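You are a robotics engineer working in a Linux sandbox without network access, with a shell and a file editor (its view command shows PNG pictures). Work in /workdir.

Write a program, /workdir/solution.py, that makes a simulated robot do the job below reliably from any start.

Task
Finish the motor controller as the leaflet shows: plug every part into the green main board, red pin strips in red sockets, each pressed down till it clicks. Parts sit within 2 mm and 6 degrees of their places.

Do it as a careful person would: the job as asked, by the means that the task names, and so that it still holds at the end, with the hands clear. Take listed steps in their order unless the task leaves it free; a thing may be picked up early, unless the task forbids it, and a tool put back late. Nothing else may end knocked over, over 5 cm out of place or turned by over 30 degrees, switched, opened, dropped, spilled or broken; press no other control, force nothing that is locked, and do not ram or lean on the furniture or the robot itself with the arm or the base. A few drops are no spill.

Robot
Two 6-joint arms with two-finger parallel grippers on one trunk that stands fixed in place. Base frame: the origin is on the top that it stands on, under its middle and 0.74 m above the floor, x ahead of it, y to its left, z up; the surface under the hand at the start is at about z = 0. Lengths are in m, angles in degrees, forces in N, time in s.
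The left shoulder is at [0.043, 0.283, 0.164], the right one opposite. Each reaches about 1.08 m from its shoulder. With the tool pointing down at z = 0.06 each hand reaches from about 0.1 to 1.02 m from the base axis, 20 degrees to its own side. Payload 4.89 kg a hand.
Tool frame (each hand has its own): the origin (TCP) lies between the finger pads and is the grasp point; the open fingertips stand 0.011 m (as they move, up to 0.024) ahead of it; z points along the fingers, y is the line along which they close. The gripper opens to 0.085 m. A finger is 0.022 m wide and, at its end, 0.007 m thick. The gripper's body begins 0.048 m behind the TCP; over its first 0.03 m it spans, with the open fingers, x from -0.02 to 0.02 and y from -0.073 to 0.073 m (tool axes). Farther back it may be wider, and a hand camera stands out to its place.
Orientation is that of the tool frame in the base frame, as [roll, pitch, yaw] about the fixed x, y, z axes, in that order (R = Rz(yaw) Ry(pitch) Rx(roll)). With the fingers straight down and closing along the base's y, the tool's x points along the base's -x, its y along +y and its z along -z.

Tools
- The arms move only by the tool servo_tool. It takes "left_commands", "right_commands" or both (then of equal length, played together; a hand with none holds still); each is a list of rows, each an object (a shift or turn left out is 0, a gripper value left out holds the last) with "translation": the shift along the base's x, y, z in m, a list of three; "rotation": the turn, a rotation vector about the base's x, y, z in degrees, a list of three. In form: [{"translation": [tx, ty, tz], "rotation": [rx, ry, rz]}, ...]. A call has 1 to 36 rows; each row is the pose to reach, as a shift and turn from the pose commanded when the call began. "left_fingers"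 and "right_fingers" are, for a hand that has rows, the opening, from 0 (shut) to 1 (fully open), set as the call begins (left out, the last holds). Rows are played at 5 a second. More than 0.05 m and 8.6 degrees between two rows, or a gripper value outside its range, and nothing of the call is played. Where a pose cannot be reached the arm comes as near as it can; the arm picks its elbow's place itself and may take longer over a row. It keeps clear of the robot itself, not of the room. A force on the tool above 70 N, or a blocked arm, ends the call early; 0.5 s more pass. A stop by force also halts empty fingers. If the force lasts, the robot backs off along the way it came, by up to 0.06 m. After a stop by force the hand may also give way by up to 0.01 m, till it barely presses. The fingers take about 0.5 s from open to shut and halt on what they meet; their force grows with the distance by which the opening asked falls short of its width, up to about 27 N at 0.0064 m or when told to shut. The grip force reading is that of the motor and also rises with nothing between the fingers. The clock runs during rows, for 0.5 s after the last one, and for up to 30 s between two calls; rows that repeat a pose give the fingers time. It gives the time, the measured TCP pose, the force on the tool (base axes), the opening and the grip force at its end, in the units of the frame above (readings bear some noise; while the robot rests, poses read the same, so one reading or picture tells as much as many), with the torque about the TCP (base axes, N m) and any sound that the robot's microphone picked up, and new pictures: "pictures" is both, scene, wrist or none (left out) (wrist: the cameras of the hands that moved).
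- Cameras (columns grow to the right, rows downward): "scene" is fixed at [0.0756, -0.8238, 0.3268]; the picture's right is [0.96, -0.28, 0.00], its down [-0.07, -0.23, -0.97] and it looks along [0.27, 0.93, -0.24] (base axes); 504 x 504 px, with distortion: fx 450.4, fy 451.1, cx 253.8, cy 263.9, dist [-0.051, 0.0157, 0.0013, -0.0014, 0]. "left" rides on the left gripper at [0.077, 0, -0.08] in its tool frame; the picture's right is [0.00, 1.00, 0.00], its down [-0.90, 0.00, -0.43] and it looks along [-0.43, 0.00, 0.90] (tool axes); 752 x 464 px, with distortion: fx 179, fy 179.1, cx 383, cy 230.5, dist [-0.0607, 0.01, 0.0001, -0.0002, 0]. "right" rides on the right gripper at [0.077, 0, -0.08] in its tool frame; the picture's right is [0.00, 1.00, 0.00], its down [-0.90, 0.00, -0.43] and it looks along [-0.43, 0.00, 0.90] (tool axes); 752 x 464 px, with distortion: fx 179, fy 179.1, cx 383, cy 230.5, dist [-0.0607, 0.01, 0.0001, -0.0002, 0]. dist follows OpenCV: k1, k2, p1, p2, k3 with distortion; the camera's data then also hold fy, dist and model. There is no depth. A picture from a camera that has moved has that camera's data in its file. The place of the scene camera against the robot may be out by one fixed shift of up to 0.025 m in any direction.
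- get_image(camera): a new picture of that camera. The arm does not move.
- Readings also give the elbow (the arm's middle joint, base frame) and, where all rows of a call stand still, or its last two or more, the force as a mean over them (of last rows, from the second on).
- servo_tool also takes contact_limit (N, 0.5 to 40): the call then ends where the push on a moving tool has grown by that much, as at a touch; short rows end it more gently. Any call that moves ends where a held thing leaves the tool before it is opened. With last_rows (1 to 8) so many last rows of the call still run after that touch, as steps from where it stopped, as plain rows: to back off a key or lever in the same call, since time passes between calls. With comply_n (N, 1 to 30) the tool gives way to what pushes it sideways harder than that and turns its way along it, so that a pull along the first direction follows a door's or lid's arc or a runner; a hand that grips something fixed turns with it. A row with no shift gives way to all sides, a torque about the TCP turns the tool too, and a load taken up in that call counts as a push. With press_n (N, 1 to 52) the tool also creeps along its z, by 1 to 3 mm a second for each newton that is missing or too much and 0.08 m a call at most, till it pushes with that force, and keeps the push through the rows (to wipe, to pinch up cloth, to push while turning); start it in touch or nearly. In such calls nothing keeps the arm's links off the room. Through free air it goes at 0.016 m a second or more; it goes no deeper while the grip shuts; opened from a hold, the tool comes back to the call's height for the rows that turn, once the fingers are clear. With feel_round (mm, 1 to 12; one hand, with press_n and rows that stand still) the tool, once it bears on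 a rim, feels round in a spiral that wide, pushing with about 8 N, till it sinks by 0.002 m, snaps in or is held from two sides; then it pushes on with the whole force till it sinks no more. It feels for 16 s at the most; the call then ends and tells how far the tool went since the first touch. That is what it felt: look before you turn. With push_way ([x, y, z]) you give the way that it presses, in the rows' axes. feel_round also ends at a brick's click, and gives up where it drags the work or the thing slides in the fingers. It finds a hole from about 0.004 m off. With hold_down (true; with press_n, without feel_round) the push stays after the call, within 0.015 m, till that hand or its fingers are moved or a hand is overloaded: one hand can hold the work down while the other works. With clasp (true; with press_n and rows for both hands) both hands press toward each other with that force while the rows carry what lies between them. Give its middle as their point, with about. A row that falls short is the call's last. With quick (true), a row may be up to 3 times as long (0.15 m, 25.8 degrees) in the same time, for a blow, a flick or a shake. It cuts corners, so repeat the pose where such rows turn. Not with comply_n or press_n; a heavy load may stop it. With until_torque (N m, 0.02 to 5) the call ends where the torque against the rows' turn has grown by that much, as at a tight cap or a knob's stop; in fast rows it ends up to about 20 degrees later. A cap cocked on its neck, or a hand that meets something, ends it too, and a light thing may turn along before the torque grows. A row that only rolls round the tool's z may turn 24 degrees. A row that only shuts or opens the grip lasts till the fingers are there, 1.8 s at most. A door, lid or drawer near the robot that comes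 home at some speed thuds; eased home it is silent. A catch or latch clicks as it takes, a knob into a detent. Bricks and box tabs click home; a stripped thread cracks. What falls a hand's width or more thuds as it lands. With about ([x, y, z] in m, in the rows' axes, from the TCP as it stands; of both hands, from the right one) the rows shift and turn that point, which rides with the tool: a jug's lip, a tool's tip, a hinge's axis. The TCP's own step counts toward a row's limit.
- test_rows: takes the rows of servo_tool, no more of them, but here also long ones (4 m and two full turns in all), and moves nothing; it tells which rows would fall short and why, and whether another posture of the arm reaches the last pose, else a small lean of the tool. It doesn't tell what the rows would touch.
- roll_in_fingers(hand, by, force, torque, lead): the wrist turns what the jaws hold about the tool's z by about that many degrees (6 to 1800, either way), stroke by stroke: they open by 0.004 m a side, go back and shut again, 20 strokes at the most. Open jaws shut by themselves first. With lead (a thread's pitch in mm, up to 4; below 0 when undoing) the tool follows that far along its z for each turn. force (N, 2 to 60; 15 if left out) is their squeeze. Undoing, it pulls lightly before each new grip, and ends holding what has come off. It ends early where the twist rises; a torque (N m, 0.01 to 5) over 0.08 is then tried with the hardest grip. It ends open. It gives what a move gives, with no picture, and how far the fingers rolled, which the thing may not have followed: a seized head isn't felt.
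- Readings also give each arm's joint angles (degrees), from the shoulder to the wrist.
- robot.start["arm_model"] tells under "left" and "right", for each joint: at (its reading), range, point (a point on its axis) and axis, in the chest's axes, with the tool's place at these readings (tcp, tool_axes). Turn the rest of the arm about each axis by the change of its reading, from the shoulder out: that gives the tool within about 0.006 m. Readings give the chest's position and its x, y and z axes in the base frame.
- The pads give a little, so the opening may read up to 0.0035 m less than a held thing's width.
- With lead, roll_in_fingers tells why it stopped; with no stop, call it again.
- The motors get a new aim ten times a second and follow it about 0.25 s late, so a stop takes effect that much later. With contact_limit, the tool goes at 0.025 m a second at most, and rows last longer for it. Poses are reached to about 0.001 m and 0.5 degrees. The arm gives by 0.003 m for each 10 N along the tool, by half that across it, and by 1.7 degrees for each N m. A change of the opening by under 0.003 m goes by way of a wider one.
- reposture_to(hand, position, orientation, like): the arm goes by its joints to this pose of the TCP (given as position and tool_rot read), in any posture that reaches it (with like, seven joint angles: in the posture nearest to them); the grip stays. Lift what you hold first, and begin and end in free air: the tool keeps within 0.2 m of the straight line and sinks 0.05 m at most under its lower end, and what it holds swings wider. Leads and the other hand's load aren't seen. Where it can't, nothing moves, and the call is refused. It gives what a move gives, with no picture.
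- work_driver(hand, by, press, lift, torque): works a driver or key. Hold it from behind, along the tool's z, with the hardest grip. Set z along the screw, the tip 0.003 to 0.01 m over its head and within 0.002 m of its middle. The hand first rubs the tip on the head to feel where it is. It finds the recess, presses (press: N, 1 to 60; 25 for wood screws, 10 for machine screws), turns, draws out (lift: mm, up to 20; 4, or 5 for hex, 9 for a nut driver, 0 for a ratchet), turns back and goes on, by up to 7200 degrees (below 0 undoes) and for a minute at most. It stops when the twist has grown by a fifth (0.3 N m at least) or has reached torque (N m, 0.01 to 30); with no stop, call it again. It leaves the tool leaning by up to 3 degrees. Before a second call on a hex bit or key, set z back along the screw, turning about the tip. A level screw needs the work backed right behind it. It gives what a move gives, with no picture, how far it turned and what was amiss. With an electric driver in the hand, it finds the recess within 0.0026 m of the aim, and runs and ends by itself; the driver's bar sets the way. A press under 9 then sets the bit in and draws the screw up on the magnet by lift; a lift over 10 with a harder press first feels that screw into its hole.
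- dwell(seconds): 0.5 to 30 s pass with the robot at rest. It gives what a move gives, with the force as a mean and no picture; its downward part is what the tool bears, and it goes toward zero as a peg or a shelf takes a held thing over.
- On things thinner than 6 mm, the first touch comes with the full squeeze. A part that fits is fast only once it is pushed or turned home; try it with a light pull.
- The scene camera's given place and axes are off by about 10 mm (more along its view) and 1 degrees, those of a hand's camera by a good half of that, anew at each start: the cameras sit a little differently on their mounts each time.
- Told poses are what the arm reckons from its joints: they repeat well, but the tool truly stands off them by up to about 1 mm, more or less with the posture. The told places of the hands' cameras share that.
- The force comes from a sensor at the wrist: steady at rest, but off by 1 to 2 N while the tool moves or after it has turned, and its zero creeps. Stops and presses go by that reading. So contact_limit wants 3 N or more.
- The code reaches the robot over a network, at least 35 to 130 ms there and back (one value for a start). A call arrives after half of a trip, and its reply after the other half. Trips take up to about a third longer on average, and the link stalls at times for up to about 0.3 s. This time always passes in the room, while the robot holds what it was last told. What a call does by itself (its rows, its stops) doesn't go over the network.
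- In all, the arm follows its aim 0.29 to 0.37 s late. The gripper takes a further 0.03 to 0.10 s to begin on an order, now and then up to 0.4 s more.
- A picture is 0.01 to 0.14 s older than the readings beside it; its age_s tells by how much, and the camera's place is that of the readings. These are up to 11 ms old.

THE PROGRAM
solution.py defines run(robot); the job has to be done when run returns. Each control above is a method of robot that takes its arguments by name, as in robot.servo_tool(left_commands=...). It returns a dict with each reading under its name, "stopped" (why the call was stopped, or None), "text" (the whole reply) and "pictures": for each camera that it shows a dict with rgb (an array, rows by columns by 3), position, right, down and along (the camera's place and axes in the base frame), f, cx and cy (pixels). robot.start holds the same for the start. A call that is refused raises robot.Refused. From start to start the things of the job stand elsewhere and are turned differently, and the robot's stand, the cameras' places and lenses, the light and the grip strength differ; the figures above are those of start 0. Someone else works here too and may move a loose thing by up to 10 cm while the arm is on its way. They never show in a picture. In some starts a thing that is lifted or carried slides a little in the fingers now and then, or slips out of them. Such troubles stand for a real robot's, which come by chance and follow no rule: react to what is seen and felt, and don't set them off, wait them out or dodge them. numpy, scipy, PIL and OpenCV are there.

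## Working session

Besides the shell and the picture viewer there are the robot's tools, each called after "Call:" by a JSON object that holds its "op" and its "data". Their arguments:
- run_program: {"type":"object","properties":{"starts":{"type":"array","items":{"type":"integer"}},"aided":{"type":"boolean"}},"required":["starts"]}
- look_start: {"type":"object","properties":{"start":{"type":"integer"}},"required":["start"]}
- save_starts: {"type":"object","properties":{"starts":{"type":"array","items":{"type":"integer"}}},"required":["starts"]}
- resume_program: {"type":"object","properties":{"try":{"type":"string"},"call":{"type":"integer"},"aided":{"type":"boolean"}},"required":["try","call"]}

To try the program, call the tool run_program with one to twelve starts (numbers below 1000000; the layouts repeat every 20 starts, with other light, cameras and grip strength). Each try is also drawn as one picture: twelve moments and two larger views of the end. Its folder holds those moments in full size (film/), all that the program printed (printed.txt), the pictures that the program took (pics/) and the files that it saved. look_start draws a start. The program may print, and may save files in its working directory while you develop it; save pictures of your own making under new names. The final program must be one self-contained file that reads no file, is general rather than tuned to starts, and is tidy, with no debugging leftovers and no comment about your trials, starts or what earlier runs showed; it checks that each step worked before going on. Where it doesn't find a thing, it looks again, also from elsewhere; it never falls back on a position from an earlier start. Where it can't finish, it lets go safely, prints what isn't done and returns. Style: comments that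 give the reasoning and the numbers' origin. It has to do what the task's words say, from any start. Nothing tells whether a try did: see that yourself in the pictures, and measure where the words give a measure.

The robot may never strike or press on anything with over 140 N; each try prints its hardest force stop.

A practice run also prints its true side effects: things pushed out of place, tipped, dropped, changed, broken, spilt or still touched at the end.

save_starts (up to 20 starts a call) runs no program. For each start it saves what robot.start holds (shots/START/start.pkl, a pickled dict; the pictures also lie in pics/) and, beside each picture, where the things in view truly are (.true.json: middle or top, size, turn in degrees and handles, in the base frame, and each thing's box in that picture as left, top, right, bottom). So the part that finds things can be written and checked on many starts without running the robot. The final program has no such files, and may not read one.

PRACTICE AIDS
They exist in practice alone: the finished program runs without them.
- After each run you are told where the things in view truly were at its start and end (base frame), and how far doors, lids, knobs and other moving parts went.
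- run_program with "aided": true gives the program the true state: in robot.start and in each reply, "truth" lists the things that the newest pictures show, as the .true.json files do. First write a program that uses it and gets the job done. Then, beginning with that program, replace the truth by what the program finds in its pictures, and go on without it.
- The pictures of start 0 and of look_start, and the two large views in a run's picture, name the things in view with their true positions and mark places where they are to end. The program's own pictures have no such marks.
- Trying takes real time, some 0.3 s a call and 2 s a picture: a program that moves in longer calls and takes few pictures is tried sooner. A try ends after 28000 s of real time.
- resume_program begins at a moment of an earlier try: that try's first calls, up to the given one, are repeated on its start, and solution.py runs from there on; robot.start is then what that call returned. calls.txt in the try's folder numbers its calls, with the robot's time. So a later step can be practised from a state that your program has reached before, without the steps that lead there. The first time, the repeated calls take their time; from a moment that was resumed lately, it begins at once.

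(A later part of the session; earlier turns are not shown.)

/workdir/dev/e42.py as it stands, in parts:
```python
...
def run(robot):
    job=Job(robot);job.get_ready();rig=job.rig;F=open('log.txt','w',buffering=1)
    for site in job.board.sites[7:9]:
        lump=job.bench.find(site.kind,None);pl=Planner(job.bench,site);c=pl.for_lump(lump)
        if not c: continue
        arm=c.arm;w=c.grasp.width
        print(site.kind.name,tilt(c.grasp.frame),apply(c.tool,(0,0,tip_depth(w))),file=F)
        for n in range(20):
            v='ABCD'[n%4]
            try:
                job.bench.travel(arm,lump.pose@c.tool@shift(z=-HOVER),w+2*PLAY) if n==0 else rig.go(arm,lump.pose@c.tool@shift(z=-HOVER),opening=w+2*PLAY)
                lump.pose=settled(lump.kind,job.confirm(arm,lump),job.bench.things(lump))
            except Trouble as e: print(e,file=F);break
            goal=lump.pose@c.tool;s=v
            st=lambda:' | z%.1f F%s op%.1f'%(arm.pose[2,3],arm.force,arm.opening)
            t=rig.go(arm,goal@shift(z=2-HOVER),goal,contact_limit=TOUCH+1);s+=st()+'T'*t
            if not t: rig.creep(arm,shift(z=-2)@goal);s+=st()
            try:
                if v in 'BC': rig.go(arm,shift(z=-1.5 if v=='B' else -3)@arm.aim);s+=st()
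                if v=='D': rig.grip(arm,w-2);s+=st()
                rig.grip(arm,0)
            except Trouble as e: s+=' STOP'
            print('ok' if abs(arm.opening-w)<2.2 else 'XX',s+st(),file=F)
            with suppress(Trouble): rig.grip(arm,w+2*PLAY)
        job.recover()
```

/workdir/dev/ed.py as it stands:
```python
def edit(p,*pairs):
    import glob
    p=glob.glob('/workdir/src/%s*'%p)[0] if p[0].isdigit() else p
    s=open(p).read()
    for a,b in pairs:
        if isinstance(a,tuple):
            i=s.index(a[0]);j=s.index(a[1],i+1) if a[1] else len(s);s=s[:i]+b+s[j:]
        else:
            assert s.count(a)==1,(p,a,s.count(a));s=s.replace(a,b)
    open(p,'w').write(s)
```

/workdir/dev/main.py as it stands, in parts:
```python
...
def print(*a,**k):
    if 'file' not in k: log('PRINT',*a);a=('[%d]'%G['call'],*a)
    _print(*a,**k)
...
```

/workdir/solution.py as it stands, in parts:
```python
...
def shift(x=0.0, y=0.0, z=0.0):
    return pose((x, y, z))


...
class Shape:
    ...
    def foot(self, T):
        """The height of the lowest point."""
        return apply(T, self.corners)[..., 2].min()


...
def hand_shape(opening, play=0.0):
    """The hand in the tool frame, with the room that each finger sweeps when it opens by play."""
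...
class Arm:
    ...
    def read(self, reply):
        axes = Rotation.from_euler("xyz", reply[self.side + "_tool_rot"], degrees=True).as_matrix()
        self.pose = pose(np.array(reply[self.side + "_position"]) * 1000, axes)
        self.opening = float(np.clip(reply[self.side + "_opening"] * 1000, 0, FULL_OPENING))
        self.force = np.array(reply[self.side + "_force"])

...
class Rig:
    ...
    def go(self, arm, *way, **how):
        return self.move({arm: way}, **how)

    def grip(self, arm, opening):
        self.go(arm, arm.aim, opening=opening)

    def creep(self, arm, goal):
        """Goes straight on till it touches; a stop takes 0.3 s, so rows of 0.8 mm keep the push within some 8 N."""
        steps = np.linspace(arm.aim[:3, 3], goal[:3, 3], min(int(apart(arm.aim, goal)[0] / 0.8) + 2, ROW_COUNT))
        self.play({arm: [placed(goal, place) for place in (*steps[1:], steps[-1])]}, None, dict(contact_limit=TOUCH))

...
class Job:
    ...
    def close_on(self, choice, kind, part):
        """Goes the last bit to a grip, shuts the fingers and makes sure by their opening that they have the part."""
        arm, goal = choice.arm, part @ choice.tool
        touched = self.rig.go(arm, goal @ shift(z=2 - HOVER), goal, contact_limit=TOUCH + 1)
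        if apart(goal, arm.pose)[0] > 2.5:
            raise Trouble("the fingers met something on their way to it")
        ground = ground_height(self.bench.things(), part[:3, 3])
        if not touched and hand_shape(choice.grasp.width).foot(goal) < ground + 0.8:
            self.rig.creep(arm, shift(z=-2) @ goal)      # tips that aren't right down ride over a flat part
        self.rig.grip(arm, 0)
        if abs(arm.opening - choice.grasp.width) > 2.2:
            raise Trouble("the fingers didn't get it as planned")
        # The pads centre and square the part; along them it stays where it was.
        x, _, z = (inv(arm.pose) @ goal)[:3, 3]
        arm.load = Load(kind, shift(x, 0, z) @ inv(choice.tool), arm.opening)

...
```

Call:
{"op": "run_program", "data": {"starts": [117,115,119], "aided": true}}

```text
start 117: the program ran to its end; ended at 469 s after 318 calls; force stops 3, the hardest at 70 N; side effects: none; picture: runs/039_start117/film.png
truly, at the start (base frame, m): green main board middle [0.385, -0.083, 0.021], turned -89.0 degrees; purple stepper driver middle [0.492, 0.23, 0.019], turned -26.0 degrees; purple stepper driver middle [0.524, 0.119, 0.019], turned 58.0 degrees; purple stepper driver middle [0.538, -0.034, 0.019], turned -122.0 degrees; purple stepper driver middle [0.51, 0.024, 0.019], turned 154.0 degrees; blue processor board middle [0.462, 0.121, 0.027], turned 18.0 degrees; black radio module middle [0.273, 0.158, 0.015], turned 94.0 degrees; black relay middle [0.252, -0.27, 0.024], turned -57.0 degrees; red blade fuse middle [0.491, -0.166, 0.01], turned 138.0 degrees; yellow blade fuse middle [0.274, -0.169, 0.01], turned 126.0 degrees; orange terminal block middle [0.24, -0.352, 0.019], turned -33.0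 degrees; white buzzer middle [0.272, -0.216, 0.017], turned 12.0 degrees; motor controller leaflet middle [0.67, -0.07, 0.133], turned -90.0 degrees
truly, at the end (base frame, m): green main board middle [0.385, -0.082, 0.021], turned -89.0 degrees; purple stepper driver middle [0.492, 0.23, 0.019], turned -26.0 degrees; purple stepper driver middle [0.524, 0.119, 0.019], turned 58.0 degrees; purple stepper driver middle [0.538, -0.033, 0.019], turned -122.0 degrees; purple stepper driver middle [0.51, 0.024, 0.019], turned 154.0 degrees; blue processor board middle [0.465, 0.12, 0.023], turned 5.0 degrees; black radio module middle [0.273, 0.158, 0.015], turned 94.0 degrees; black relay middle [0.252, -0.27, 0.024], turned -57.0 degrees; red blade fuse middle [0.493, -0.167, 0.01], turned 136.0 degrees; yellow blade fuse middle [0.274, -0.164, 0.01], turned 126.0 degrees; orange terminal block middle [0.24, -0.352, 0.019], turned -33.0 degrees; white buzzer middle [0.361, -0.267, 0.015], turned 77.0 degrees

start 115: the program ran to its end; ended at 483 s after 324 calls; force stops 0; side effects: none; picture: runs/039_start115/film.png
truly, at the start (base frame, m): green main board middle [0.33, 0.13, 0.021], turned -90.0 degrees; purple stepper driver middle [0.431, 0.122, 0.019], turned 27.0 degrees; purple stepper driver middle [0.275, 0.283, 0.019], turned -160.0 degrees; purple stepper driver middle [0.477, 0.382, 0.019], turned 172.0 degrees; purple stepper driver middle [0.18, 0.022, 0.019], turned -123.0 degrees; blue processor board middle [0.47, 0.295, 0.015], turned -102.0 degrees; black radio module middle [0.385, 0.485, 0.007], turned 175.0 degrees; black relay middle [0.206, -0.048, 0.024], turned -131.0 degrees; red blade fuse middle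 [0.425, -0.164, 0.01], turned 20.0 degrees; yellow blade fuse middle [0.439, -0.133, 0.01], turned -14.0 degrees; orange terminal block middle [0.368, -0.006, 0.019], turned -179.0 degrees; white buzzer middle [0.3, 0.006, 0.017], turned -180.0 degrees; motor controller leaflet middle [0.616, 0.08, 0.133], turned -88.0 degrees; grey work mat middle [0.325, 0.13, 0.013], turned -90.0 degrees
truly, at the end (base frame, m): green main board middle [0.33, 0.13, 0.021], turned -90.0 degrees; purple stepper driver middle [0.431, 0.122, 0.019], turned 27.0 degrees; purple stepper driver middle [0.275, 0.283, 0.019], turned -160.0 degrees; purple stepper driver middle [0.477, 0.382, 0.019], turned 172.0 degrees; purple stepper driver middle [0.18, 0.022, 0.019], turned -123.0 degrees; blue processor board middle [0.47, 0.295, 0.015], turned -102.0 degrees; black radio module middle [0.385, 0.485, 0.007], turned 175.0 degrees; black relay middle [0.206, -0.048, 0.024], turned -131.0 degrees; red blade fuse middle [0.441, -0.158, 0.01], turned 20.0 degrees; yellow blade fuse middle [0.461, -0.135, 0.01], turned -8.0 degrees; orange terminal block middle [0.368, -0.006, 0.019], turned -179.0 degrees; white buzzer middle [0.3, 0.006, 0.017], turned -180.0 degrees

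start 119: the program ran to its end; ended at 445 s after 313 calls; force stops 3, the hardest at 70 N; side effects: none; picture: runs/039_start119/film.png
truly, at the start (base frame, m): green main board middle [0.33, 0.08, 0.021], turned -90.0 degrees; purple stepper driver middle [0.35, 0.408, 0.019], turned 15.0 degrees; purple stepper driver middle [0.202, 0.09, 0.019], turned 52.0 degrees; purple stepper driver middle [0.253, 0.225, 0.019], turned 88.0 degrees; purple stepper driver middle [0.443, -0.113, 0.019], turned -12.0 degrees; blue processor board middle [0.356, 0.448, 0.007], turned -16.0 degrees; black radio module middle [0.483, 0.14, 0.015], turned 58.0 degrees; black relay middle [0.166, -0.014, 0.024], turned 117.0 degrees; red blade fuse middle [0.271, -0.218, 0.01], turned 94.0 degrees; yellow blade fuse middle [0.481, -0.019, 0.01], turned -118.0 degrees; orange terminal block middle [0.478, -0.134, 0.019], turned -121.0 degrees; white buzzer middle [0.297, -0.175, 0.017], turned 159.0 degrees; motor controller leaflet middle [0.62, 0.08, 0.133], turned -90.0 degrees; grey work mat middle [0.325, 0.08, 0.013], turned -90.0 degrees
truly, at the end (base frame, m): green main board middle [0.33, 0.08, 0.021], turned -90.0 degrees; purple stepper driver middle [0.35, 0.408, 0.019], turned 16.0 degrees; purple stepper driver middle [0.202, 0.09, 0.019], turned 52.0 degrees; purple stepper driver middle [0.253, 0.225, 0.019], turned 88.0 degrees; purple stepper driver middle [0.443, -0.113, 0.019], turned -12.0 degrees; blue processor board middle [0.356, 0.448, 0.007], turned -16.0 degrees; black radio module middle [0.483, 0.14, 0.015], turned 58.0 degrees; black relay middle [0.166, -0.014, 0.024], turned 117.0 degrees; red blade fuse middle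 [0.273, -0.239, 0.01], turned 92.0 degrees; yellow blade fuse middle [0.474, -0.035, 0.01], turned -119.0 degrees; orange terminal block middle [0.478, -0.134, 0.019], turned -121.0 degrees; white buzzer middle [0.297, -0.175, 0.017], turned 159.0 degrees
```

```bash
cd /workdir; cp /tmp/solution_038.py solution.py; for f in runs/039*/log.txt; do echo $f; cut -c1-4 $f | sort | uniq -c | paste -sd' '; grep -v "^ok" $f | head -12; grep "^ok" $f | head -4; done | sed 's/  */ /g' | cut -c1-190
```

```text
runs/039_start115/log.txt
 10 ok A 10 ok B 10 ok C 10 ok D 1 red 1 yell
red blade fuse 59.999999999999986 [-0. -2.63 -6.09]
yellow blade fuse 89.99999999999999 [ 0. 1.98 -4.25]
ok A | z34.0 F[ 0.1 0.2 -0.2] op27.2 | z33.9 F[ 0. -0.2 0.2] op27.2 | z34.5 F[ 0.1 -0.2 1.6] op18.8
ok B | z34.5 F[-0.5 0.4 1.4] op26.8 | z34.3 F[-0.3 0. 0.4] op26.8 | z34.3 F[-0.4 -0.2 3. ] op27.2 | z34.6 F[-2. 0.6 6.3] op18.8
ok C | z34.2 F[-0.3 -0.7 1.1] op27.2 | z34.2 F[0.2 0.2 0.4] op27.2 | z34.1 F[-2. 0.4 8.8] op27.2 | z34.6 F[-0.1 -1.1 8.8] op18.8
ok D | z34.1 F[ 1.2 -0.6 2.3] op26.8 | z34.1 F[0.2 0. 0.9] op27.2 | z34.5 F[-0.1 1.4 2.9] op19.2 | z34.5 F[-0.1 0.2 0.3] op19.2
runs/039_start117/log.txt
 10 ok A 10 ok B 10 ok C 10 ok D 1 red 1 yell
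red blade fuse 89.99999999999999 [-0. -1.98 -2.75]
yellow blade fuse 89.99999999999999 [ 0. 1.98 -2.75]
ok A | z32.1 F[-1.4 -0.6 1.1] op27.1 | z32.1 F[-0.8 -0.2 5.6] op27.1 | z32.6 F[-1.7 -0.4 8.5] op19.2
ok B | z32.5 F[0.3 1.2 0.9] op26.8 | z32.5 F[0.7 0.2 1. ] op26.8 | z32.5 F[ 0. -0.3 2.7] op26.8 | z32.9 F[-0.9 -0.7 5.3] op18.7
ok C | z32.3 F[ 0.5 -0.5 1. ] op26.8T | z32.2 F[-1.1 -0.5 8.6] op26.8 | z32.7 F[-1.6 -1.1 8.8] op18.7
ok D | z32.3 F[-0.2 0. 0.2] op26.8 | z32.2 F[-0.3 -0.2 0.5] op26.8 | z32.6 F[-0.6 0.5 2.1] op18.7 | z32.7 F[-0.2 0.5 0.7] op18.7
runs/039_start119/log.txt
 1 XX A 9 ok A 10 ok B 10 ok C 10 ok D 1 red 1 yell
red blade fuse 89.99999999999999 [ 0. 1.98 -2.75]
XX A | z32.6 F[-0.7 -0.4 0.3] op27.2 | z32.3 F[-0.5 0. 0.4] op27.2 | z35.2 F[-4. 2.9 11.9] op0.0
yellow blade fuse 89.99999999999997 [-0. -1.98 -4.25]
ok A | z32.3 F[-0.3 -0.1 0.4] op26.4T | z32.8 F[0. 0.9 3.5] op19.2
ok B | z32.2 F[ 1. -0.2 1.3] op26.8 | z32.2 F[ 0.6 -0.1 0. ] op27.2 | z32.1 F[-0.6 -0.1 3.5] op27.2 | z32.6 F[-1.8 -0.4 7. ] op19.2
ok C | z32.3 F[ 0.6 -1.1 0.8] op26.8T | z32.2 F[-1.5 -1.6 9.9] op26.8 STOP | z32.5 F[3. 1.4 1.8] op18.8
ok D | z32.5 F[-0.6 -0.2 0.1] op26.8 | z32.3 F[-0.1 -0.1 0.2] op26.8 | z32.8 F[-0.3 0.6 2. ] op18.8 | z32.8 F[-0.5 -0.1 3.8] op18.8
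```

```bash
cd /workdir; grep -H STOP runs/039*/log.txt | sed 's/  */ /g; s/runs\/039_start//; s/\/log.txt//' | cut -c1-200; python3 - <<'EOF'
import re,glob,numpy as np
for v in 'ABCD':
    r=[]
    for f in glob.glob('runs/039*/log.txt'):
        for l in open(f):
            if l[2:4]==' '+v:
                z=[(float(a),float(b)) for a,b in re.findall(r'z(\S+) F.*?op(\S+)',l)]
                z0=[a for a,b in z if b>24][-1];r.append(z[-1][0]-z0)
    print(v,np.sort(np.round(r,1)))
EOF
```

```text
117:ok C | z32.4 F[ 0.3 -0.3 1.4] op26.8T | z32.3 F[-1.7 -0.9 10. ] op26.8 STOP | z33.1 F[-2.3 -0.5 1. ] op18.7
117:ok C | z32.4 F[-0.6 -1.2 1.6] op26.8 | z32.4 F[0.4 0.4 0.8] op26.8 | z32.3 F[-1.8 -0.8 9.4] op26.8 STOP | z32.8 F[0.8 0. 2. ] op18.7
117:ok C | z32.5 F[ 0.4 -0.2 1.2] op26.8 | z32.3 F[0. 1.2 0.3] op26.8 | z32.2 F[-1.4 -0.7 8.5] op26.8 STOP | z33.3 F[ 0.3 1.1 -0.7] op18.7
119:ok C | z32.3 F[ 0.6 -1.1 0.8] op26.8T | z32.2 F[-1.5 -1.6 9.9] op26.8 STOP | z32.5 F[3. 1.4 1.8] op18.8
119:ok B | z32.6 F[-0.1 0.5 0.4] op26.8 | z32.1 F[ 0.6 -1. 1.2] op26.8 | z32.0 F[ 0.2 -1.8 3.7] op26.8 STOP | z32.8 F[0.2 0.5 1. ] op18.8
119:ok C | z32.8 F[ 0.2 0. -0.4] op26.8 | z32.4 F[0. 0.5 0.3] op26.8 | z32.2 F[-2.3 -0.6 9.7] op27.2 STOP | z32.9 F[0.1 0.9 1.6] op19.2Traceback (most recent call last):
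  File "<stdin>", line 7, in <module>
ValueError: could not convert string to float: '26.8T'
```

```bash
cd /workdir; python3 - <<'EOF'
s=open('dev/e42.py').read()
s=s.replace("v='ABCD'[n%4]","v='DFGHI'[n%5]")
s=s.replace("if v in 'BC': rig.go(arm,shift(z=-1.5 if v=='B' else -3)@arm.aim);s+=st()","if v!='D': rig.go(arm,shift(z=dict(F=-1.2,G=-3,H=.7,I=.7)[v])@arm.aim);s+=st()")
s=s.replace("if v=='D': rig.grip","if v!='I': rig.grip")
open('dev/e43.py','w').write(s)
EOF
echo "exec(open('/workdir/dev/e43.py').read())" > solution.py
```

```text
(no output)
```

Call:
{"op": "run_program", "data": {"starts": [117,109,119], "aided": true}}

```text
start 117: the program ran to its end; ended at 371 s after 248 calls; force stops 0; side effects: none; picture: runs/040_start117/film.png
truly, at the start (base frame, m): green main board middle [0.385, -0.083, 0.021], turned -89.0 degrees; purple stepper driver middle [0.492, 0.23, 0.019], turned -26.0 degrees; purple stepper driver middle [0.524, 0.119, 0.019], turned 58.0 degrees; purple stepper driver middle [0.538, -0.034, 0.019], turned -122.0 degrees; purple stepper driver middle [0.51, 0.024, 0.019], turned 154.0 degrees; blue processor board middle [0.462, 0.121, 0.027], turned 18.0 degrees; black radio module middle [0.273, 0.158, 0.015], turned 94.0 degrees; black relay middle [0.252, -0.27, 0.024], turned -57.0 degrees; red blade fuse middle [0.491, -0.166, 0.01], turned 138.0 degrees; yellow blade fuse middle [0.274, -0.169, 0.01], turned 126.0 degrees; orange terminal block middle [0.24, -0.352, 0.019], turned -33.0 degrees; white buzzer middle [0.272, -0.216, 0.017], turned 12.0 degrees; motor controller leaflet middle [0.67, -0.07, 0.133], turned -90.0 degrees
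truly, at the end (base frame, m): green main board middle [0.385, -0.082, 0.021], turned -89.0 degrees; purple stepper driver middle [0.492, 0.23, 0.019], turned -26.0 degrees; purple stepper driver middle [0.524, 0.119, 0.019], turned 58.0 degrees; purple stepper driver middle [0.538, -0.033, 0.019], turned -122.0 degrees; purple stepper driver middle [0.51, 0.024, 0.019], turned 154.0 degrees; blue processor board middle [0.465, 0.12, 0.023], turned 5.0 degrees; black radio module middle [0.273, 0.158, 0.015], turned 94.0 degrees; black relay middle [0.252, -0.27, 0.024], turned -57.0 degrees; red blade fuse middle [0.487, -0.16, 0.01], turned 135.0 degrees; yellow blade fuse middle [0.271, -0.163, 0.01], turned 124.0 degrees; orange terminal block middle [0.24, -0.352, 0.019], turned -33.0 degrees; white buzzer middle [0.272, -0.216, 0.017], turned 12.0 degrees

start 109: the program ran to its end; ended at 485 s after 340 calls; force stops 0; side effects: none; picture: runs/040_start109/film.png
truly, at the start (base frame, m): green main board middle [0.413, -0.072, 0.021], turned -111.0 degrees; purple stepper driver middle [0.524, 0.234, 0.019], turned 115.0 degrees; purple stepper driver middle [0.5, 0.114, 0.019], turned -47.0 degrees; purple stepper driver middle [0.361, 0.282, 0.011], turned 13.0 degrees; purple stepper driver middle [0.48, 0.32, 0.007], turned -33.0 degrees; blue processor board middle [0.404, 0.107, 0.015], turned -60.0 degrees; black radio module middle [0.175, -0.164, 0.007], turned 158.0 degrees; black relay middle [0.285, 0.032, 0.024], turned -105.0 degrees; red blade fuse middle [0.519, -0.248, 0.01], turned -66.0 degrees; yellow blade fuse middle [0.239, -0.07, 0.01], turned -162.0 degrees; orange terminal block middle [0.207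, -0.236, 0.019], turned 58.0 degrees; white buzzer middle [0.369, -0.371, 0.017], turned 161.0 degrees; motor controller leaflet middle [0.661, -0.05, 0.133], turned -90.0 degrees; grey work mat middle [0.375, -0.07, 0.013], turned -90.0 degrees
truly, at the end (base frame, m): green main board middle [0.413, -0.072, 0.021], turned -111.0 degrees; purple stepper driver middle [0.524, 0.234, 0.019], turned 115.0 degrees; purple stepper driver middle [0.5, 0.114, 0.019], turned -47.0 degrees; purple stepper driver middle [0.361, 0.282, 0.011], turned 13.0 degrees; purple stepper driver middle [0.48, 0.32, 0.007], turned -33.0 degrees; blue processor board middle [0.404, 0.107, 0.015], turned -60.0 degrees; black radio module middle [0.175, -0.164, 0.007], turned 158.0 degrees; black relay middle [0.285, 0.032, 0.024], turned -105.0 degrees; red blade fuse middle [0.527, -0.259, 0.01], turned -67.0 degrees; yellow blade fuse middle [0.236, -0.072, 0.01], turned -161.0 degrees; orange terminal block middle [0.207, -0.236, 0.019], turned 58.0 degrees; white buzzer middle [0.369, -0.371, 0.017], turned 161.0 degrees

start 119: the program ran to its end; ended at 430 s after 305 calls; force stops 0; side effects: none; picture: runs/040_start119/film.png
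truly, at the start (base frame, m): green main board middle [0.33, 0.08, 0.021], turned -90.0 degrees; purple stepper driver middle [0.35, 0.408, 0.019], turned 15.0 degrees; purple stepper driver middle [0.202, 0.09, 0.019], turned 52.0 degrees; purple stepper driver middle [0.253, 0.225, 0.019], turned 88.0 degrees; purple stepper driver middle [0.443, -0.113, 0.019], turned -12.0 degrees; blue processor board middle [0.356, 0.448, 0.007], turned -16.0 degrees; black radio module middle [0.483, 0.14, 0.015], turned 58.0 degrees; black relay middle [0.166, -0.014, 0.024], turned 117.0 degrees; red blade fuse middle [0.271, -0.218, 0.01], turned 94.0 degrees; yellow blade fuse middle [0.481, -0.019, 0.01], turned -118.0 degrees; orange terminal block middle [0.478, -0.134, 0.019], turned -121.0 degrees; white buzzer middle [0.297, -0.175, 0.017], turned 159.0 degrees; motor controller leaflet middle [0.62, 0.08, 0.133], turned -90.0 degrees; grey work mat middle [0.325, 0.08, 0.013], turned -90.0 degrees
truly, at the end (base frame, m): green main board middle [0.33, 0.08, 0.021], turned -90.0 degrees; purple stepper driver middle [0.35, 0.408, 0.019], turned 16.0 degrees; purple stepper driver middle [0.202, 0.09, 0.019], turned 52.0 degrees; purple stepper driver middle [0.253, 0.225, 0.019], turned 88.0 degrees; purple stepper driver middle [0.443, -0.113, 0.019], turned -12.0 degrees; blue processor board middle [0.356, 0.448, 0.007], turned -16.0 degrees; black radio module middle [0.483, 0.14, 0.015], turned 58.0 degrees; black relay middle [0.166, -0.014, 0.024], turned 117.0 degrees; red blade fuse middle [0.271, -0.236, 0.01], turned 90.0 degrees; yellow blade fuse middle [0.479, -0.026, 0.01], turned -120.0 degrees; orange terminal block middle [0.478, -0.134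, 0.019], turned -121.0 degrees; white buzzer middle [0.297, -0.175, 0.017], turned 159.0 degrees
```

```bash
cd /workdir; cp /tmp/solution_038.py solution.py; cat runs/040*/log.txt | cut -c1-4 | sort | uniq -c | paste -sd' '; grep -H -E "STOP|^XX" runs/040*/log.txt | sed 's/  */ /g; s/runs\/040_start//; s/\/log.txt//; s/F\[[^]]* \([^] ]*\) *\]/F\1/g' | cut -c1-150 | head -40
```

```text
      1 XX F       2 XX H       3 XX I       2 it n      20 ok D      19 ok F      20 ok G      18 ok H      17 ok I       3 red        3 yell
109:XX H | z33.0 F1.3 op26.8T | z33.8 F0.3 op26.8 | z36.1 F6.1 op16.7 | z36.3 F op0.0
117:XX F | z32.5 F2.4 op26.8 | z32.4 F5.1 op26.8 | z32.4 F10.4 op27.1 | z35.1 F7.3 op16.8 | z35.3 F9.2 op0.0
117:XX H | z33.0 F0.4 op26.8 | z32.7 F0.4 op26.8 | z33.3 F-0.1 op26.8 | z35.2 F op17.3 | z35.3 F7.2 op0.0
117:XX I | z32.2 F op26.4 | z32.2 F0.6 op26.4 | z33.1 F0.2 op26.4 | z35.1 F6.3 op0.0
119:XX I | z32.2 F2.3 op27.2T | z33.1 F1.6 op27.2 | z35.3 F9.9 op0.0
119:XX I | z32.7 F2.6 op26.8 | z32.9 F-0.3 op26.8 | z34.0 F op27.2 | z35.8 F4.6 op0.0
```

```bash
cd /workdir; python3 - <<'EOF'
exec(open('dev/ed.py').read())
edit('60',
("""        if not touched and hand_shape(choice.grasp.width).foot(goal) < ground + 0.8:
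            self.rig.creep(arm, shift(z=-2) @ goal)      # tips that aren't right down ride over a flat part
""","""        low = hand_shape(choice.grasp.width).foot(goal) < ground + 0.8
        if low and not touched:
            self.rig.creep(arm, shift(z=-2) @ goal)      # tips that aren't right down ride over a flat part
        if low or touched:       # the tips advance as they shut, and at full speed would jolt what they stand on
            self.rig.grip(arm, choice.grasp.width - 2)
"""))
EOF
python3 dev/build.py; diff /tmp/solution_038.py solution.py; cp solution.py /tmp/solution_041.py; cp -r src /tmp/src_041
```

```text
once: []
2230 lines; longest 120 ; >125: 0 >120: 0
1866c1866,1867
<         if not touched and hand_shape(choice.grasp.width).foot(goal) < ground + 0.8:
---
>         low = hand_shape(choice.grasp.width).foot(goal) < ground + 0.8
>         if low and not touched:
1867a1869,1870
>         if low or touched:       # the tips advance as they shut, and at full speed would jolt what they stand on
>             self.rig.grip(arm, choice.grasp.width - 2)
```

Call:
{"op": "run_program", "data": {"starts": [121,122,123,124,125,126,128]}}

```text
start 121: the program ran to its end; ended at 1018 s after 510 calls; force stops 0; side effects: none; picture: runs/041_start121/film.png
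truly, at the start (base frame, m): green main board middle [0.327, 0.124, 0.021], turned -89.0 degrees; purple stepper driver middle [0.207, 0.259, 0.019], turned 10.0 degrees; purple stepper driver middle [0.278, 0.264, 0.019], turned 55.0 degrees; purple stepper driver middle [0.445, -0.019, 0.019], turned 166.0 degrees; purple stepper driver middle [0.475, 0.391, 0.019], turned -8.0 degrees; blue processor board middle [0.342, 0.428, 0.015], turned 127.0 degrees; black radio module middle [0.504, 0.209, 0.01], turned -180.0 degrees; black relay middle [0.263, -0.121, 0.016], turned 179.0 degrees; red blade fuse middle [0.197, -0.056, 0.01], turned 32.0 degrees; yellow blade fuse middle [0.37, -0.094, 0.01], turned 138.0 degrees; orange terminal block middle [0.216, 0.166, 0.019], turned -139.0 degrees; white buzzer middle [0.181, 0.043, 0.017], turned -42.0 degrees; motor controller leaflet middle [0.609, 0.124, 0.133], turned -90.0 degrees
truly, at the end (base frame, m): green main board middle [0.328, 0.124, 0.021], turned -89.0 degrees; purple stepper driver middle [0.36, 0.185, 0.038], turned -89.0 degrees; purple stepper driver middle [0.36, 0.145, 0.038], turned -89.0 degrees; purple stepper driver middle [0.361, 0.105, 0.038], turned -90.0 degrees; purple stepper driver middle [0.362, 0.065, 0.038], turned -90.0 degrees; blue processor board middle [0.322, 0.173, 0.034], turned -89.0 degrees; black radio module middle [0.323, 0.11, 0.033], turned -89.0 degrees; black relay middle [0.324, 0.064, 0.043], turned -89.0 degrees; red blade fuse middle [0.285, 0.181, 0.036], turned -89.0 degrees; yellow blade fuse middle [0.286, 0.14, 0.036], turned 90.0 degrees; orange terminal block middle [0.286, 0.074, 0.038], turned -89.0 degrees; white buzzer middle [0.286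, 0.107, 0.036], turned -90.0 degrees
relay: it doesn't stand right in its socket
All parts are plugged in.

start 122: the program ran to its end; ended at 943 s after 496 calls; force stops 0; side effects: none; picture: runs/041_start122/film.png
truly, at the start (base frame, m): green main board middle [0.323, -0.002, 0.021], turned -88.0 degrees; purple stepper driver middle [0.287, 0.133, 0.019], turned -140.0 degrees; purple stepper driver middle [0.351, 0.279, 0.019], turned -77.0 degrees; purple stepper driver middle [0.178, -0.017, 0.019], turned -99.0 degrees; purple stepper driver middle [0.228, -0.095, 0.019], turned -93.0 degrees; blue processor board middle [0.39, 0.359, 0.011], turned -96.0 degrees; black radio module middle [0.287, 0.239, 0.015], turned 109.0 degrees; black relay middle [0.338, 0.132, 0.024], turned -18.0 degrees; red blade fuse middle [0.426, 0.109, 0.01], turned 21.0 degrees; yellow blade fuse middle [0.326, -0.208, 0.01], turned 71.0 degrees; orange terminal block middle [0.486, -0.125, 0.019], turned -163.0 degrees; white buzzer middle [0.418, -0.03, 0.017], turned -8.0 degrees; motor controller leaflet middle [0.614, -0.014, 0.133], turned -90.0 degrees; grey work mat middle [0.318, -0.002, 0.013], turned -88.0 degrees
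truly, at the end (base frame, m): green main board middle [0.323, -0.002, 0.021], turned -87.0 degrees; purple stepper driver middle [0.355, 0.02, 0.038], turned -88.0 degrees; purple stepper driver middle [0.356, -0.02, 0.038], turned -88.0 degrees; purple stepper driver middle [0.353, 0.06, 0.038], turned -88.0 degrees; purple stepper driver middle [0.358, -0.06, 0.038], turned -88.0 degrees; blue processor board middle [0.315, 0.047, 0.034], turned -87.0 degrees; black radio module middle [0.318, -0.016, 0.033], turned -87.0 degrees; black relay middle [0.321, -0.062, 0.043], turned -87.0 degrees; red blade fuse middle [0.278, 0.054, 0.036], turned -87.0 degrees; yellow blade fuse middle [0.28, 0.012, 0.036], turned 92.0 degrees; orange terminal block middle [0.283, -0.054, 0.038], turned -87.0 degrees; white buzzer middle [0.281, -0.021, 0.036], turned -89.0 degrees
yellow blade fuse: there was no room to grip it, so it was pushed aside
All parts are plugged in.

start 123: the program ran to its end; ended at 869 s after 449 calls; force stops 0; side effects: none; picture: runs/041_start123/film.png
truly, at the start (base frame, m): green main board middle [0.331, 0.01, 0.021], turned -88.0 degrees; purple stepper driver middle [0.436, 0.18, 0.019], turned 85.0 degrees; purple stepper driver middle [0.334, 0.14, 0.019], turned 66.0 degrees; purple stepper driver middle [0.197, -0.035, 0.019], turned 49.0 degrees; purple stepper driver middle [0.369, 0.301, 0.019], turned -79.0 degrees; blue processor board middle [0.251, 0.234, 0.015], turned 93.0 degrees; black radio module middle [0.485, 0.232, 0.015], turned 118.0 degrees; black relay middle [0.214, 0.07, 0.024], turned 113.0 degrees; red blade fuse middle [0.222, -0.143, 0.01], turned 119.0 degrees; yellow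 blade fuse middle [0.185, -0.128, 0.01], turned -130.0 degrees; orange terminal block middle [0.353, -0.223, 0.019], turned -32.0 degrees; white buzzer middle [0.443, -0.137, 0.017], turned -137.0 degrees; motor controller leaflet middle [0.62, 0.03, 0.133], turned -90.0 degrees; grey work mat middle [0.326, 0.01, 0.013], turned -88.0 degrees
truly, at the end (base frame, m): green main board middle [0.332, 0.009, 0.021], turned -88.0 degrees; purple stepper driver middle [0.367, -0.05, 0.038], turned -88.0 degrees; purple stepper driver middle [0.363, 0.07, 0.038], turned -88.0 degrees; purple stepper driver middle [0.364, 0.03, 0.038], turned -88.0 degrees; purple stepper driver middle [0.366, -0.01, 0.038], turned -88.0 degrees; blue processor board middle [0.325, 0.058, 0.034], turned -88.0 degrees; black radio module middle [0.328, -0.005, 0.033], turned -88.0 degrees; black relay middle [0.329, -0.051, 0.043], turned -88.0 degrees; red blade fuse middle [0.288, 0.066, 0.036], turned -88.0 degrees; yellow blade fuse middle [0.289, 0.023, 0.036], turned -88.0 degrees; orange terminal block middle [0.292, -0.042, 0.038], turned -88.0 degrees; white buzzer middle [0.291, -0.009, 0.036], turned 93.0 degrees
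All parts are plugged in.

start 124: the program ran to its end; ended at 964 s after 491 calls; force stops 0; side effects: none; picture: runs/041_start124/film.png
truly, at the start (base frame, m): green main board middle [0.334, 0.072, 0.021], turned -91.0 degrees; purple stepper driver middle [0.467, 0.192, 0.019], turned -143.0 degrees; purple stepper driver middle [0.318, 0.276, 0.019], turned -47.0 degrees; purple stepper driver middle [0.437, 0.105, 0.019], turned 73.0 degrees; purple stepper driver middle [0.496, 0.075, 0.019], turned 70.0 degrees; blue processor board middle [0.406, 0.405, 0.015], turned 40.0 degrees; black radio module middle [0.214, 0.147, 0.015], turned -155.0 degrees; black relay middle [0.425, -0.235, 0.024], turned 15.0 degrees; red blade fuse middle [0.263, -0.068, 0.01], turned 148.0 degrees; yellow blade fuse middle [0.447, -0.154, 0.01], turned 12.0 degrees; orange terminal block middle [0.314, -0.244, 0.019], turned -54.0 degrees; white buzzer middle [0.203, 0.024, 0.017], turned 160.0 degrees; motor controller leaflet middle [0.62, 0.08, 0.133], turned -90.0 degrees; grey work mat middle [0.329, 0.072, 0.013], turned -91.0 degrees
truly, at the end (base frame, m): green main board middle [0.334, 0.072, 0.021], turned -91.0 degrees; purple stepper driver middle [0.367, 0.012, 0.038], turned -90.0 degrees; purple stepper driver middle [0.367, 0.052, 0.038], turned -91.0 degrees; purple stepper driver middle [0.368, 0.092, 0.038], turned -90.0 degrees; purple stepper driver middle [0.368, 0.132, 0.038], turned -91.0 degrees; blue processor board middle [0.33, 0.121, 0.034], turned -91.0 degrees; black radio module middle [0.329, 0.058, 0.033], turned -91.0 degrees; black relay middle [0.328, 0.012, 0.043], turned -90.0 degrees;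 red blade fuse middle [0.293, 0.131, 0.036], turned -91.0 degrees; yellow blade fuse middle [0.292, 0.089, 0.036], turned -91.0 degrees; orange terminal block middle [0.292, 0.022, 0.038], turned -90.0 degrees; white buzzer middle [0.292, 0.055, 0.036], turned -92.0 degrees
All parts are plugged in.

start 125: the program ran to its end; ended at 1336 s after 667 calls; force stops 0; side effects: none; picture: runs/041_start125/film.png
truly, at the start (base frame, m): green main board middle [0.372, 0.021, 0.021], turned -91.0 degrees; purple stepper driver middle [0.477, 0.267, 0.019], turned -168.0 degrees; purple stepper driver middle [0.502, 0.162, 0.019], turned -52.0 degrees; purple stepper driver middle [0.272, -0.042, 0.019], turned -154.0 degrees; purple stepper driver middle [0.468, 0.223, 0.019], turned -147.0 degrees; blue processor board middle [0.31, 0.281, 0.015], turned 11.0 degrees; black radio module middle [0.334, 0.22, 0.015], turned 142.0 degrees; black relay middle [0.552, 0.027, 0.012], turned -34.0 degrees; red blade fuse middle [0.327, -0.244, 0.01], turned -60.0 degrees; yellow blade fuse middle [0.43, -0.141, 0.029], turned -30.0 degrees; orange terminal block middle [0.494, -0.163, 0.019], turned 75.0 degrees; white buzzer middle [0.479, -0.227, 0.017], turned -85.0 degrees; motor controller leaflet middle [0.67, 0.041, 0.133], turned -90.0 degrees; grey work mat middle [0.367, 0.021, 0.013], turned -91.0 degrees
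truly, at the end (base frame, m): green main board middle [0.372, 0.021, 0.021], turned -90.0 degrees; purple stepper driver middle [0.406, 0.08, 0.038], turned -91.0 degrees; purple stepper driver middle [0.405, 0.0, 0.038], turned -91.0 degrees; purple stepper driver middle [0.405, -0.04, 0.038], turned -91.0 degrees; purple stepper driver middle [0.406, 0.04, 0.038], turned -91.0 degrees; blue processor board middle [0.368, 0.069, 0.034], turned -91.0 degrees; black radio module middle [0.367, 0.007, 0.033], turned -91.0 degrees; black relay middle [0.367, -0.039, 0.043], turned -90.0 degrees; red blade fuse middle [0.331, 0.079, 0.036], turned 89.0 degrees; yellow blade fuse middle [0.331, 0.038, 0.036], turned -91.0 degrees; orange terminal block middle [0.33, -0.029, 0.038], turned -90.0 degrees; white buzzer middle [0.33, 0.004, 0.036], turned -92.0 degrees
relay: it doesn't stand right in its socket
relay: it is stuck, and there is no room to hold down what it sticks in
relay: something is in the way over its socket
All parts are plugged in.

start 126: the program ran to its end; ended at 1011 s after 511 calls; force stops 0; side effects: none; picture: runs/041_start126/film.png
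truly, at the start (base frame, m): green main board middle [0.337, -0.03, 0.021], turned -89.0 degrees; purple stepper driver middle [0.424, 0.307, 0.019], turned 79.0 degrees; purple stepper driver middle [0.449, 0.051, 0.019], turned 23.0 degrees; purple stepper driver middle [0.453, -0.117, 0.019], turned 66.0 degrees; purple stepper driver middle [0.361, 0.346, 0.01], turned 26.0 degrees; blue processor board middle [0.275, 0.207, 0.015], turned -16.0 degrees; black radio module middle [0.366, 0.167, 0.015], turned 17.0 degrees; black relay middle [0.174, -0.253, 0.024], turned 53.0 degrees; red blade fuse middle [0.215, -0.041, 0.01], turned -117.0 degrees; yellow blade fuse middle [0.224, -0.2, 0.01], turned -29.0 degrees; orange terminal block middle [0.251, -0.321, 0.019], turned 73.0 degrees; white buzzer middle [0.318, -0.329, 0.017], turned 97.0 degrees; motor controller leaflet middle [0.62, -0.02, 0.133], turned -90.0 degrees; grey work mat middle [0.332, -0.03, 0.013], turned -89.0 degrees
truly, at the end (base frame, m): green main board middle [0.337, -0.031, 0.021], turned -89.0 degrees; purple stepper driver middle [0.371, -0.09, 0.038], turned -89.0 degrees; purple stepper driver middle [0.369, 0.03, 0.038], turned -89.0 degrees; purple stepper driver middle [0.369, -0.01, 0.038], turned -89.0 degrees; purple stepper driver middle [0.37, -0.05, 0.038], turned -89.0 degrees; blue processor board middle [0.331, 0.018, 0.034], turned -89.0 degrees; black radio module middle [0.332, -0.045, 0.033], turned -89.0 degrees; black relay middle [0.333, -0.091, 0.043], turned -89.0 degrees; red blade fuse middle [0.294, 0.027, 0.036], turned -89.0 degrees; yellow blade fuse middle [0.294, -0.016, 0.036], turned -90.0 degrees; orange terminal block middle [0.295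, -0.081, 0.038], turned -89.0 degrees; white buzzer middle [0.295, -0.048, 0.036], turned -91.0 degrees
All parts are plugged in.

start 128: the program ran to its end; ended at 8722 s after 5282 calls; force stops 0; side effects: none; picture: runs/041_start128/film.png
truly, at the start (base frame, m): green main board middle [0.321, -0.001, 0.021], turned -162.0 degrees; purple stepper driver middle [0.378, 0.343, 0.019], turned 62.0 degrees; purple stepper driver middle [0.474, 0.077, 0.019], turned 19.0 degrees; purple stepper driver middle [0.517, 0.173, 0.019], turned 6.0 degrees; purple stepper driver middle [0.48, 0.354, 0.019], turned -165.0 degrees; blue processor board middle [0.565, 0.366, 0.009], turned 120.0 degrees; black radio module middle [0.367, 0.25, 0.018], turned 43.0 degrees; black relay middle [0.293, -0.228, 0.024], turned -48.0 degrees; red blade fuse middle [0.508, -0.26, 0.01], turned -44.0 degrees; yellow blade fuse middle [0.221, -0.146, 0.01], turned 8.0 degrees; orange terminal block middle [0.285, -0.124, 0.019], turned -38.0 degrees; white buzzer middle [0.228, -0.232, 0.017], turned 57.0 degrees; motor controller leaflet middle [0.658, 0.05, 0.133], turned -90.0 degrees; grey work mat middle [0.373, 0.03, 0.013], turned -90.0 degrees
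truly, at the end (base frame, m): green main board middle [0.321, -0.002, 0.021], turned -162.0 degrees; purple stepper driver middle [0.351, -0.027, 0.038], turned -162.0 degrees; purple stepper driver middle [0.389, -0.014, 0.038], turned -162.0 degrees; purple stepper driver middle [0.275, -0.052, 0.038], turned -162.0 degrees; purple stepper driver middle [0.313, -0.039, 0.038], turned -162.0 degrees; blue processor board middle [0.641, 0.391, 0.006], turned 142.0 degrees; black radio module middle [0.307, -0.001, 0.033], turned -162.0 degrees; black relay middle [0.263, -0.016, 0.043], turned -162.0 degrees; red blade fuse middle [0.363, 0.056, 0.036], turned -161.0 degrees; yellow blade fuse middle [0.324, 0.043, 0.036], turned 18.0 degrees; orange terminal block middle [0.261, 0.023, 0.038], turned -162.0 degrees; white buzzer middle [0.292, 0.033, 0.036], turned 19.0 degrees
processor board: it no longer lies where it was
processor board: it is nowhere to be seen
processor board: it is nowhere to be seen
processor board: it is nowhere to be seen
processor board: it is nowhere to be seen
processor board: it is nowhere to be seen
processor board: it is nowhere to be seen
processor board: it is nowhere to be seen
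processor board: it is nowhere to be seen
processor board: it is nowhere to be seen
processor board: it is nowhere to be seen
processor board: it is nowhere to be seen
buzzer: it has moved in the fingers and is looked at again
processor board: it is nowhere to be seen
processor board: it is nowhere to be seen
processor board: it is nowhere to be seen
processor board: it is nowhere to be seen
processor board: it is nowhere to be seen
processor board: it is nowhere to be seen
processor board: it is nowhere to be seen
processor board: it is nowhere to be seen
processor board: it is nowhere to be seen
processor board: it is nowhere to be seen
processor board: it is nowhere to be seen
processor board: it is nowhere to be seen
processor board: it is nowhere to be seen
processor board: it is nowhere to be seen
processor board: it is nowhere to be seen
processor board: it is nowhere to be seen
processor board: it is nowhere to be seen
processor board: it is nowhere to be seen
processor board: it is nowhere to be seen
processor board: it is nowhere to be seen
processor board: it is nowhere to be seen
processor board: it is nowhere to be seen
processor board: it is nowhere to be seen
processor board: it is nowhere to be seen
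Not plugged in: processor board
```

```bash
cd /workdir; cmp solution.py /tmp/solution_041.py && cmp solution.py runs/041_start128/solution.py && echo same; sed -n '/def find(/,/^    def [a-z_]*(self/p' src/50_bench.py; grep -n "BEHIND_LEAFLET\|def wanted\|def take_stock" -A2 src/50_bench.py src/30_scene.py | head -60
```

```text
same
    def find(self, kind, last_seen=None):
        """A loose part of this kind: at the likeliest places, then in new views with more patience, less doubt."""
        def promise(hint):
            nearness = 1 if last_seen is None else 1 + 4 * np.exp(-span(hint.place, last_seen) / 80)
            return hint.promise(kind) * nearness * 0.1 ** sum(span(hint.place, dud) < 12 for dud in self.duds)

        for patience, enough in ((4, 0.3), (6, 0.2), (9, 0.1)):
            for _ in range(patience):
                if self.hints and all(lump.kind is not kind for lump in self.lumps):
                    self.examine(max(self.hints, key=promise).place, kind)
            found = [lump for lump in self.lumps + self.maybes if lump.kind is kind and lump.likeness > enough]
            if found:
                return max(found, key=lambda lump: lump.likeness)
            self.survey()
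        raise Trouble("it is nowhere to be seen")

    def room_at(self, places, but=None):
src/50_bench.py:12:BEHIND_LEAFLET = Shape(block("paper", (285, 440), (-200, 0), (167.5, 0)))
src/50_bench.py-13-
src/50_bench.py-14-
--
src/50_bench.py:134:    def take_stock(self, views):
src/50_bench.py-135-        """Finds the leaflet, and the places at which loose things seem to lie."""
src/50_bench.py-136-        self.leaflet = find_leaflet(views, self.mat)
src/50_bench.py:137:        self.walls = Boxes([(KEEP_OUT, pose()), (BEHIND_LEAFLET, self.leaflet)])
src/50_bench.py-138-        self.lumps, self.maybes = [], []
src/50_bench.py-139-        things = self.things()
```

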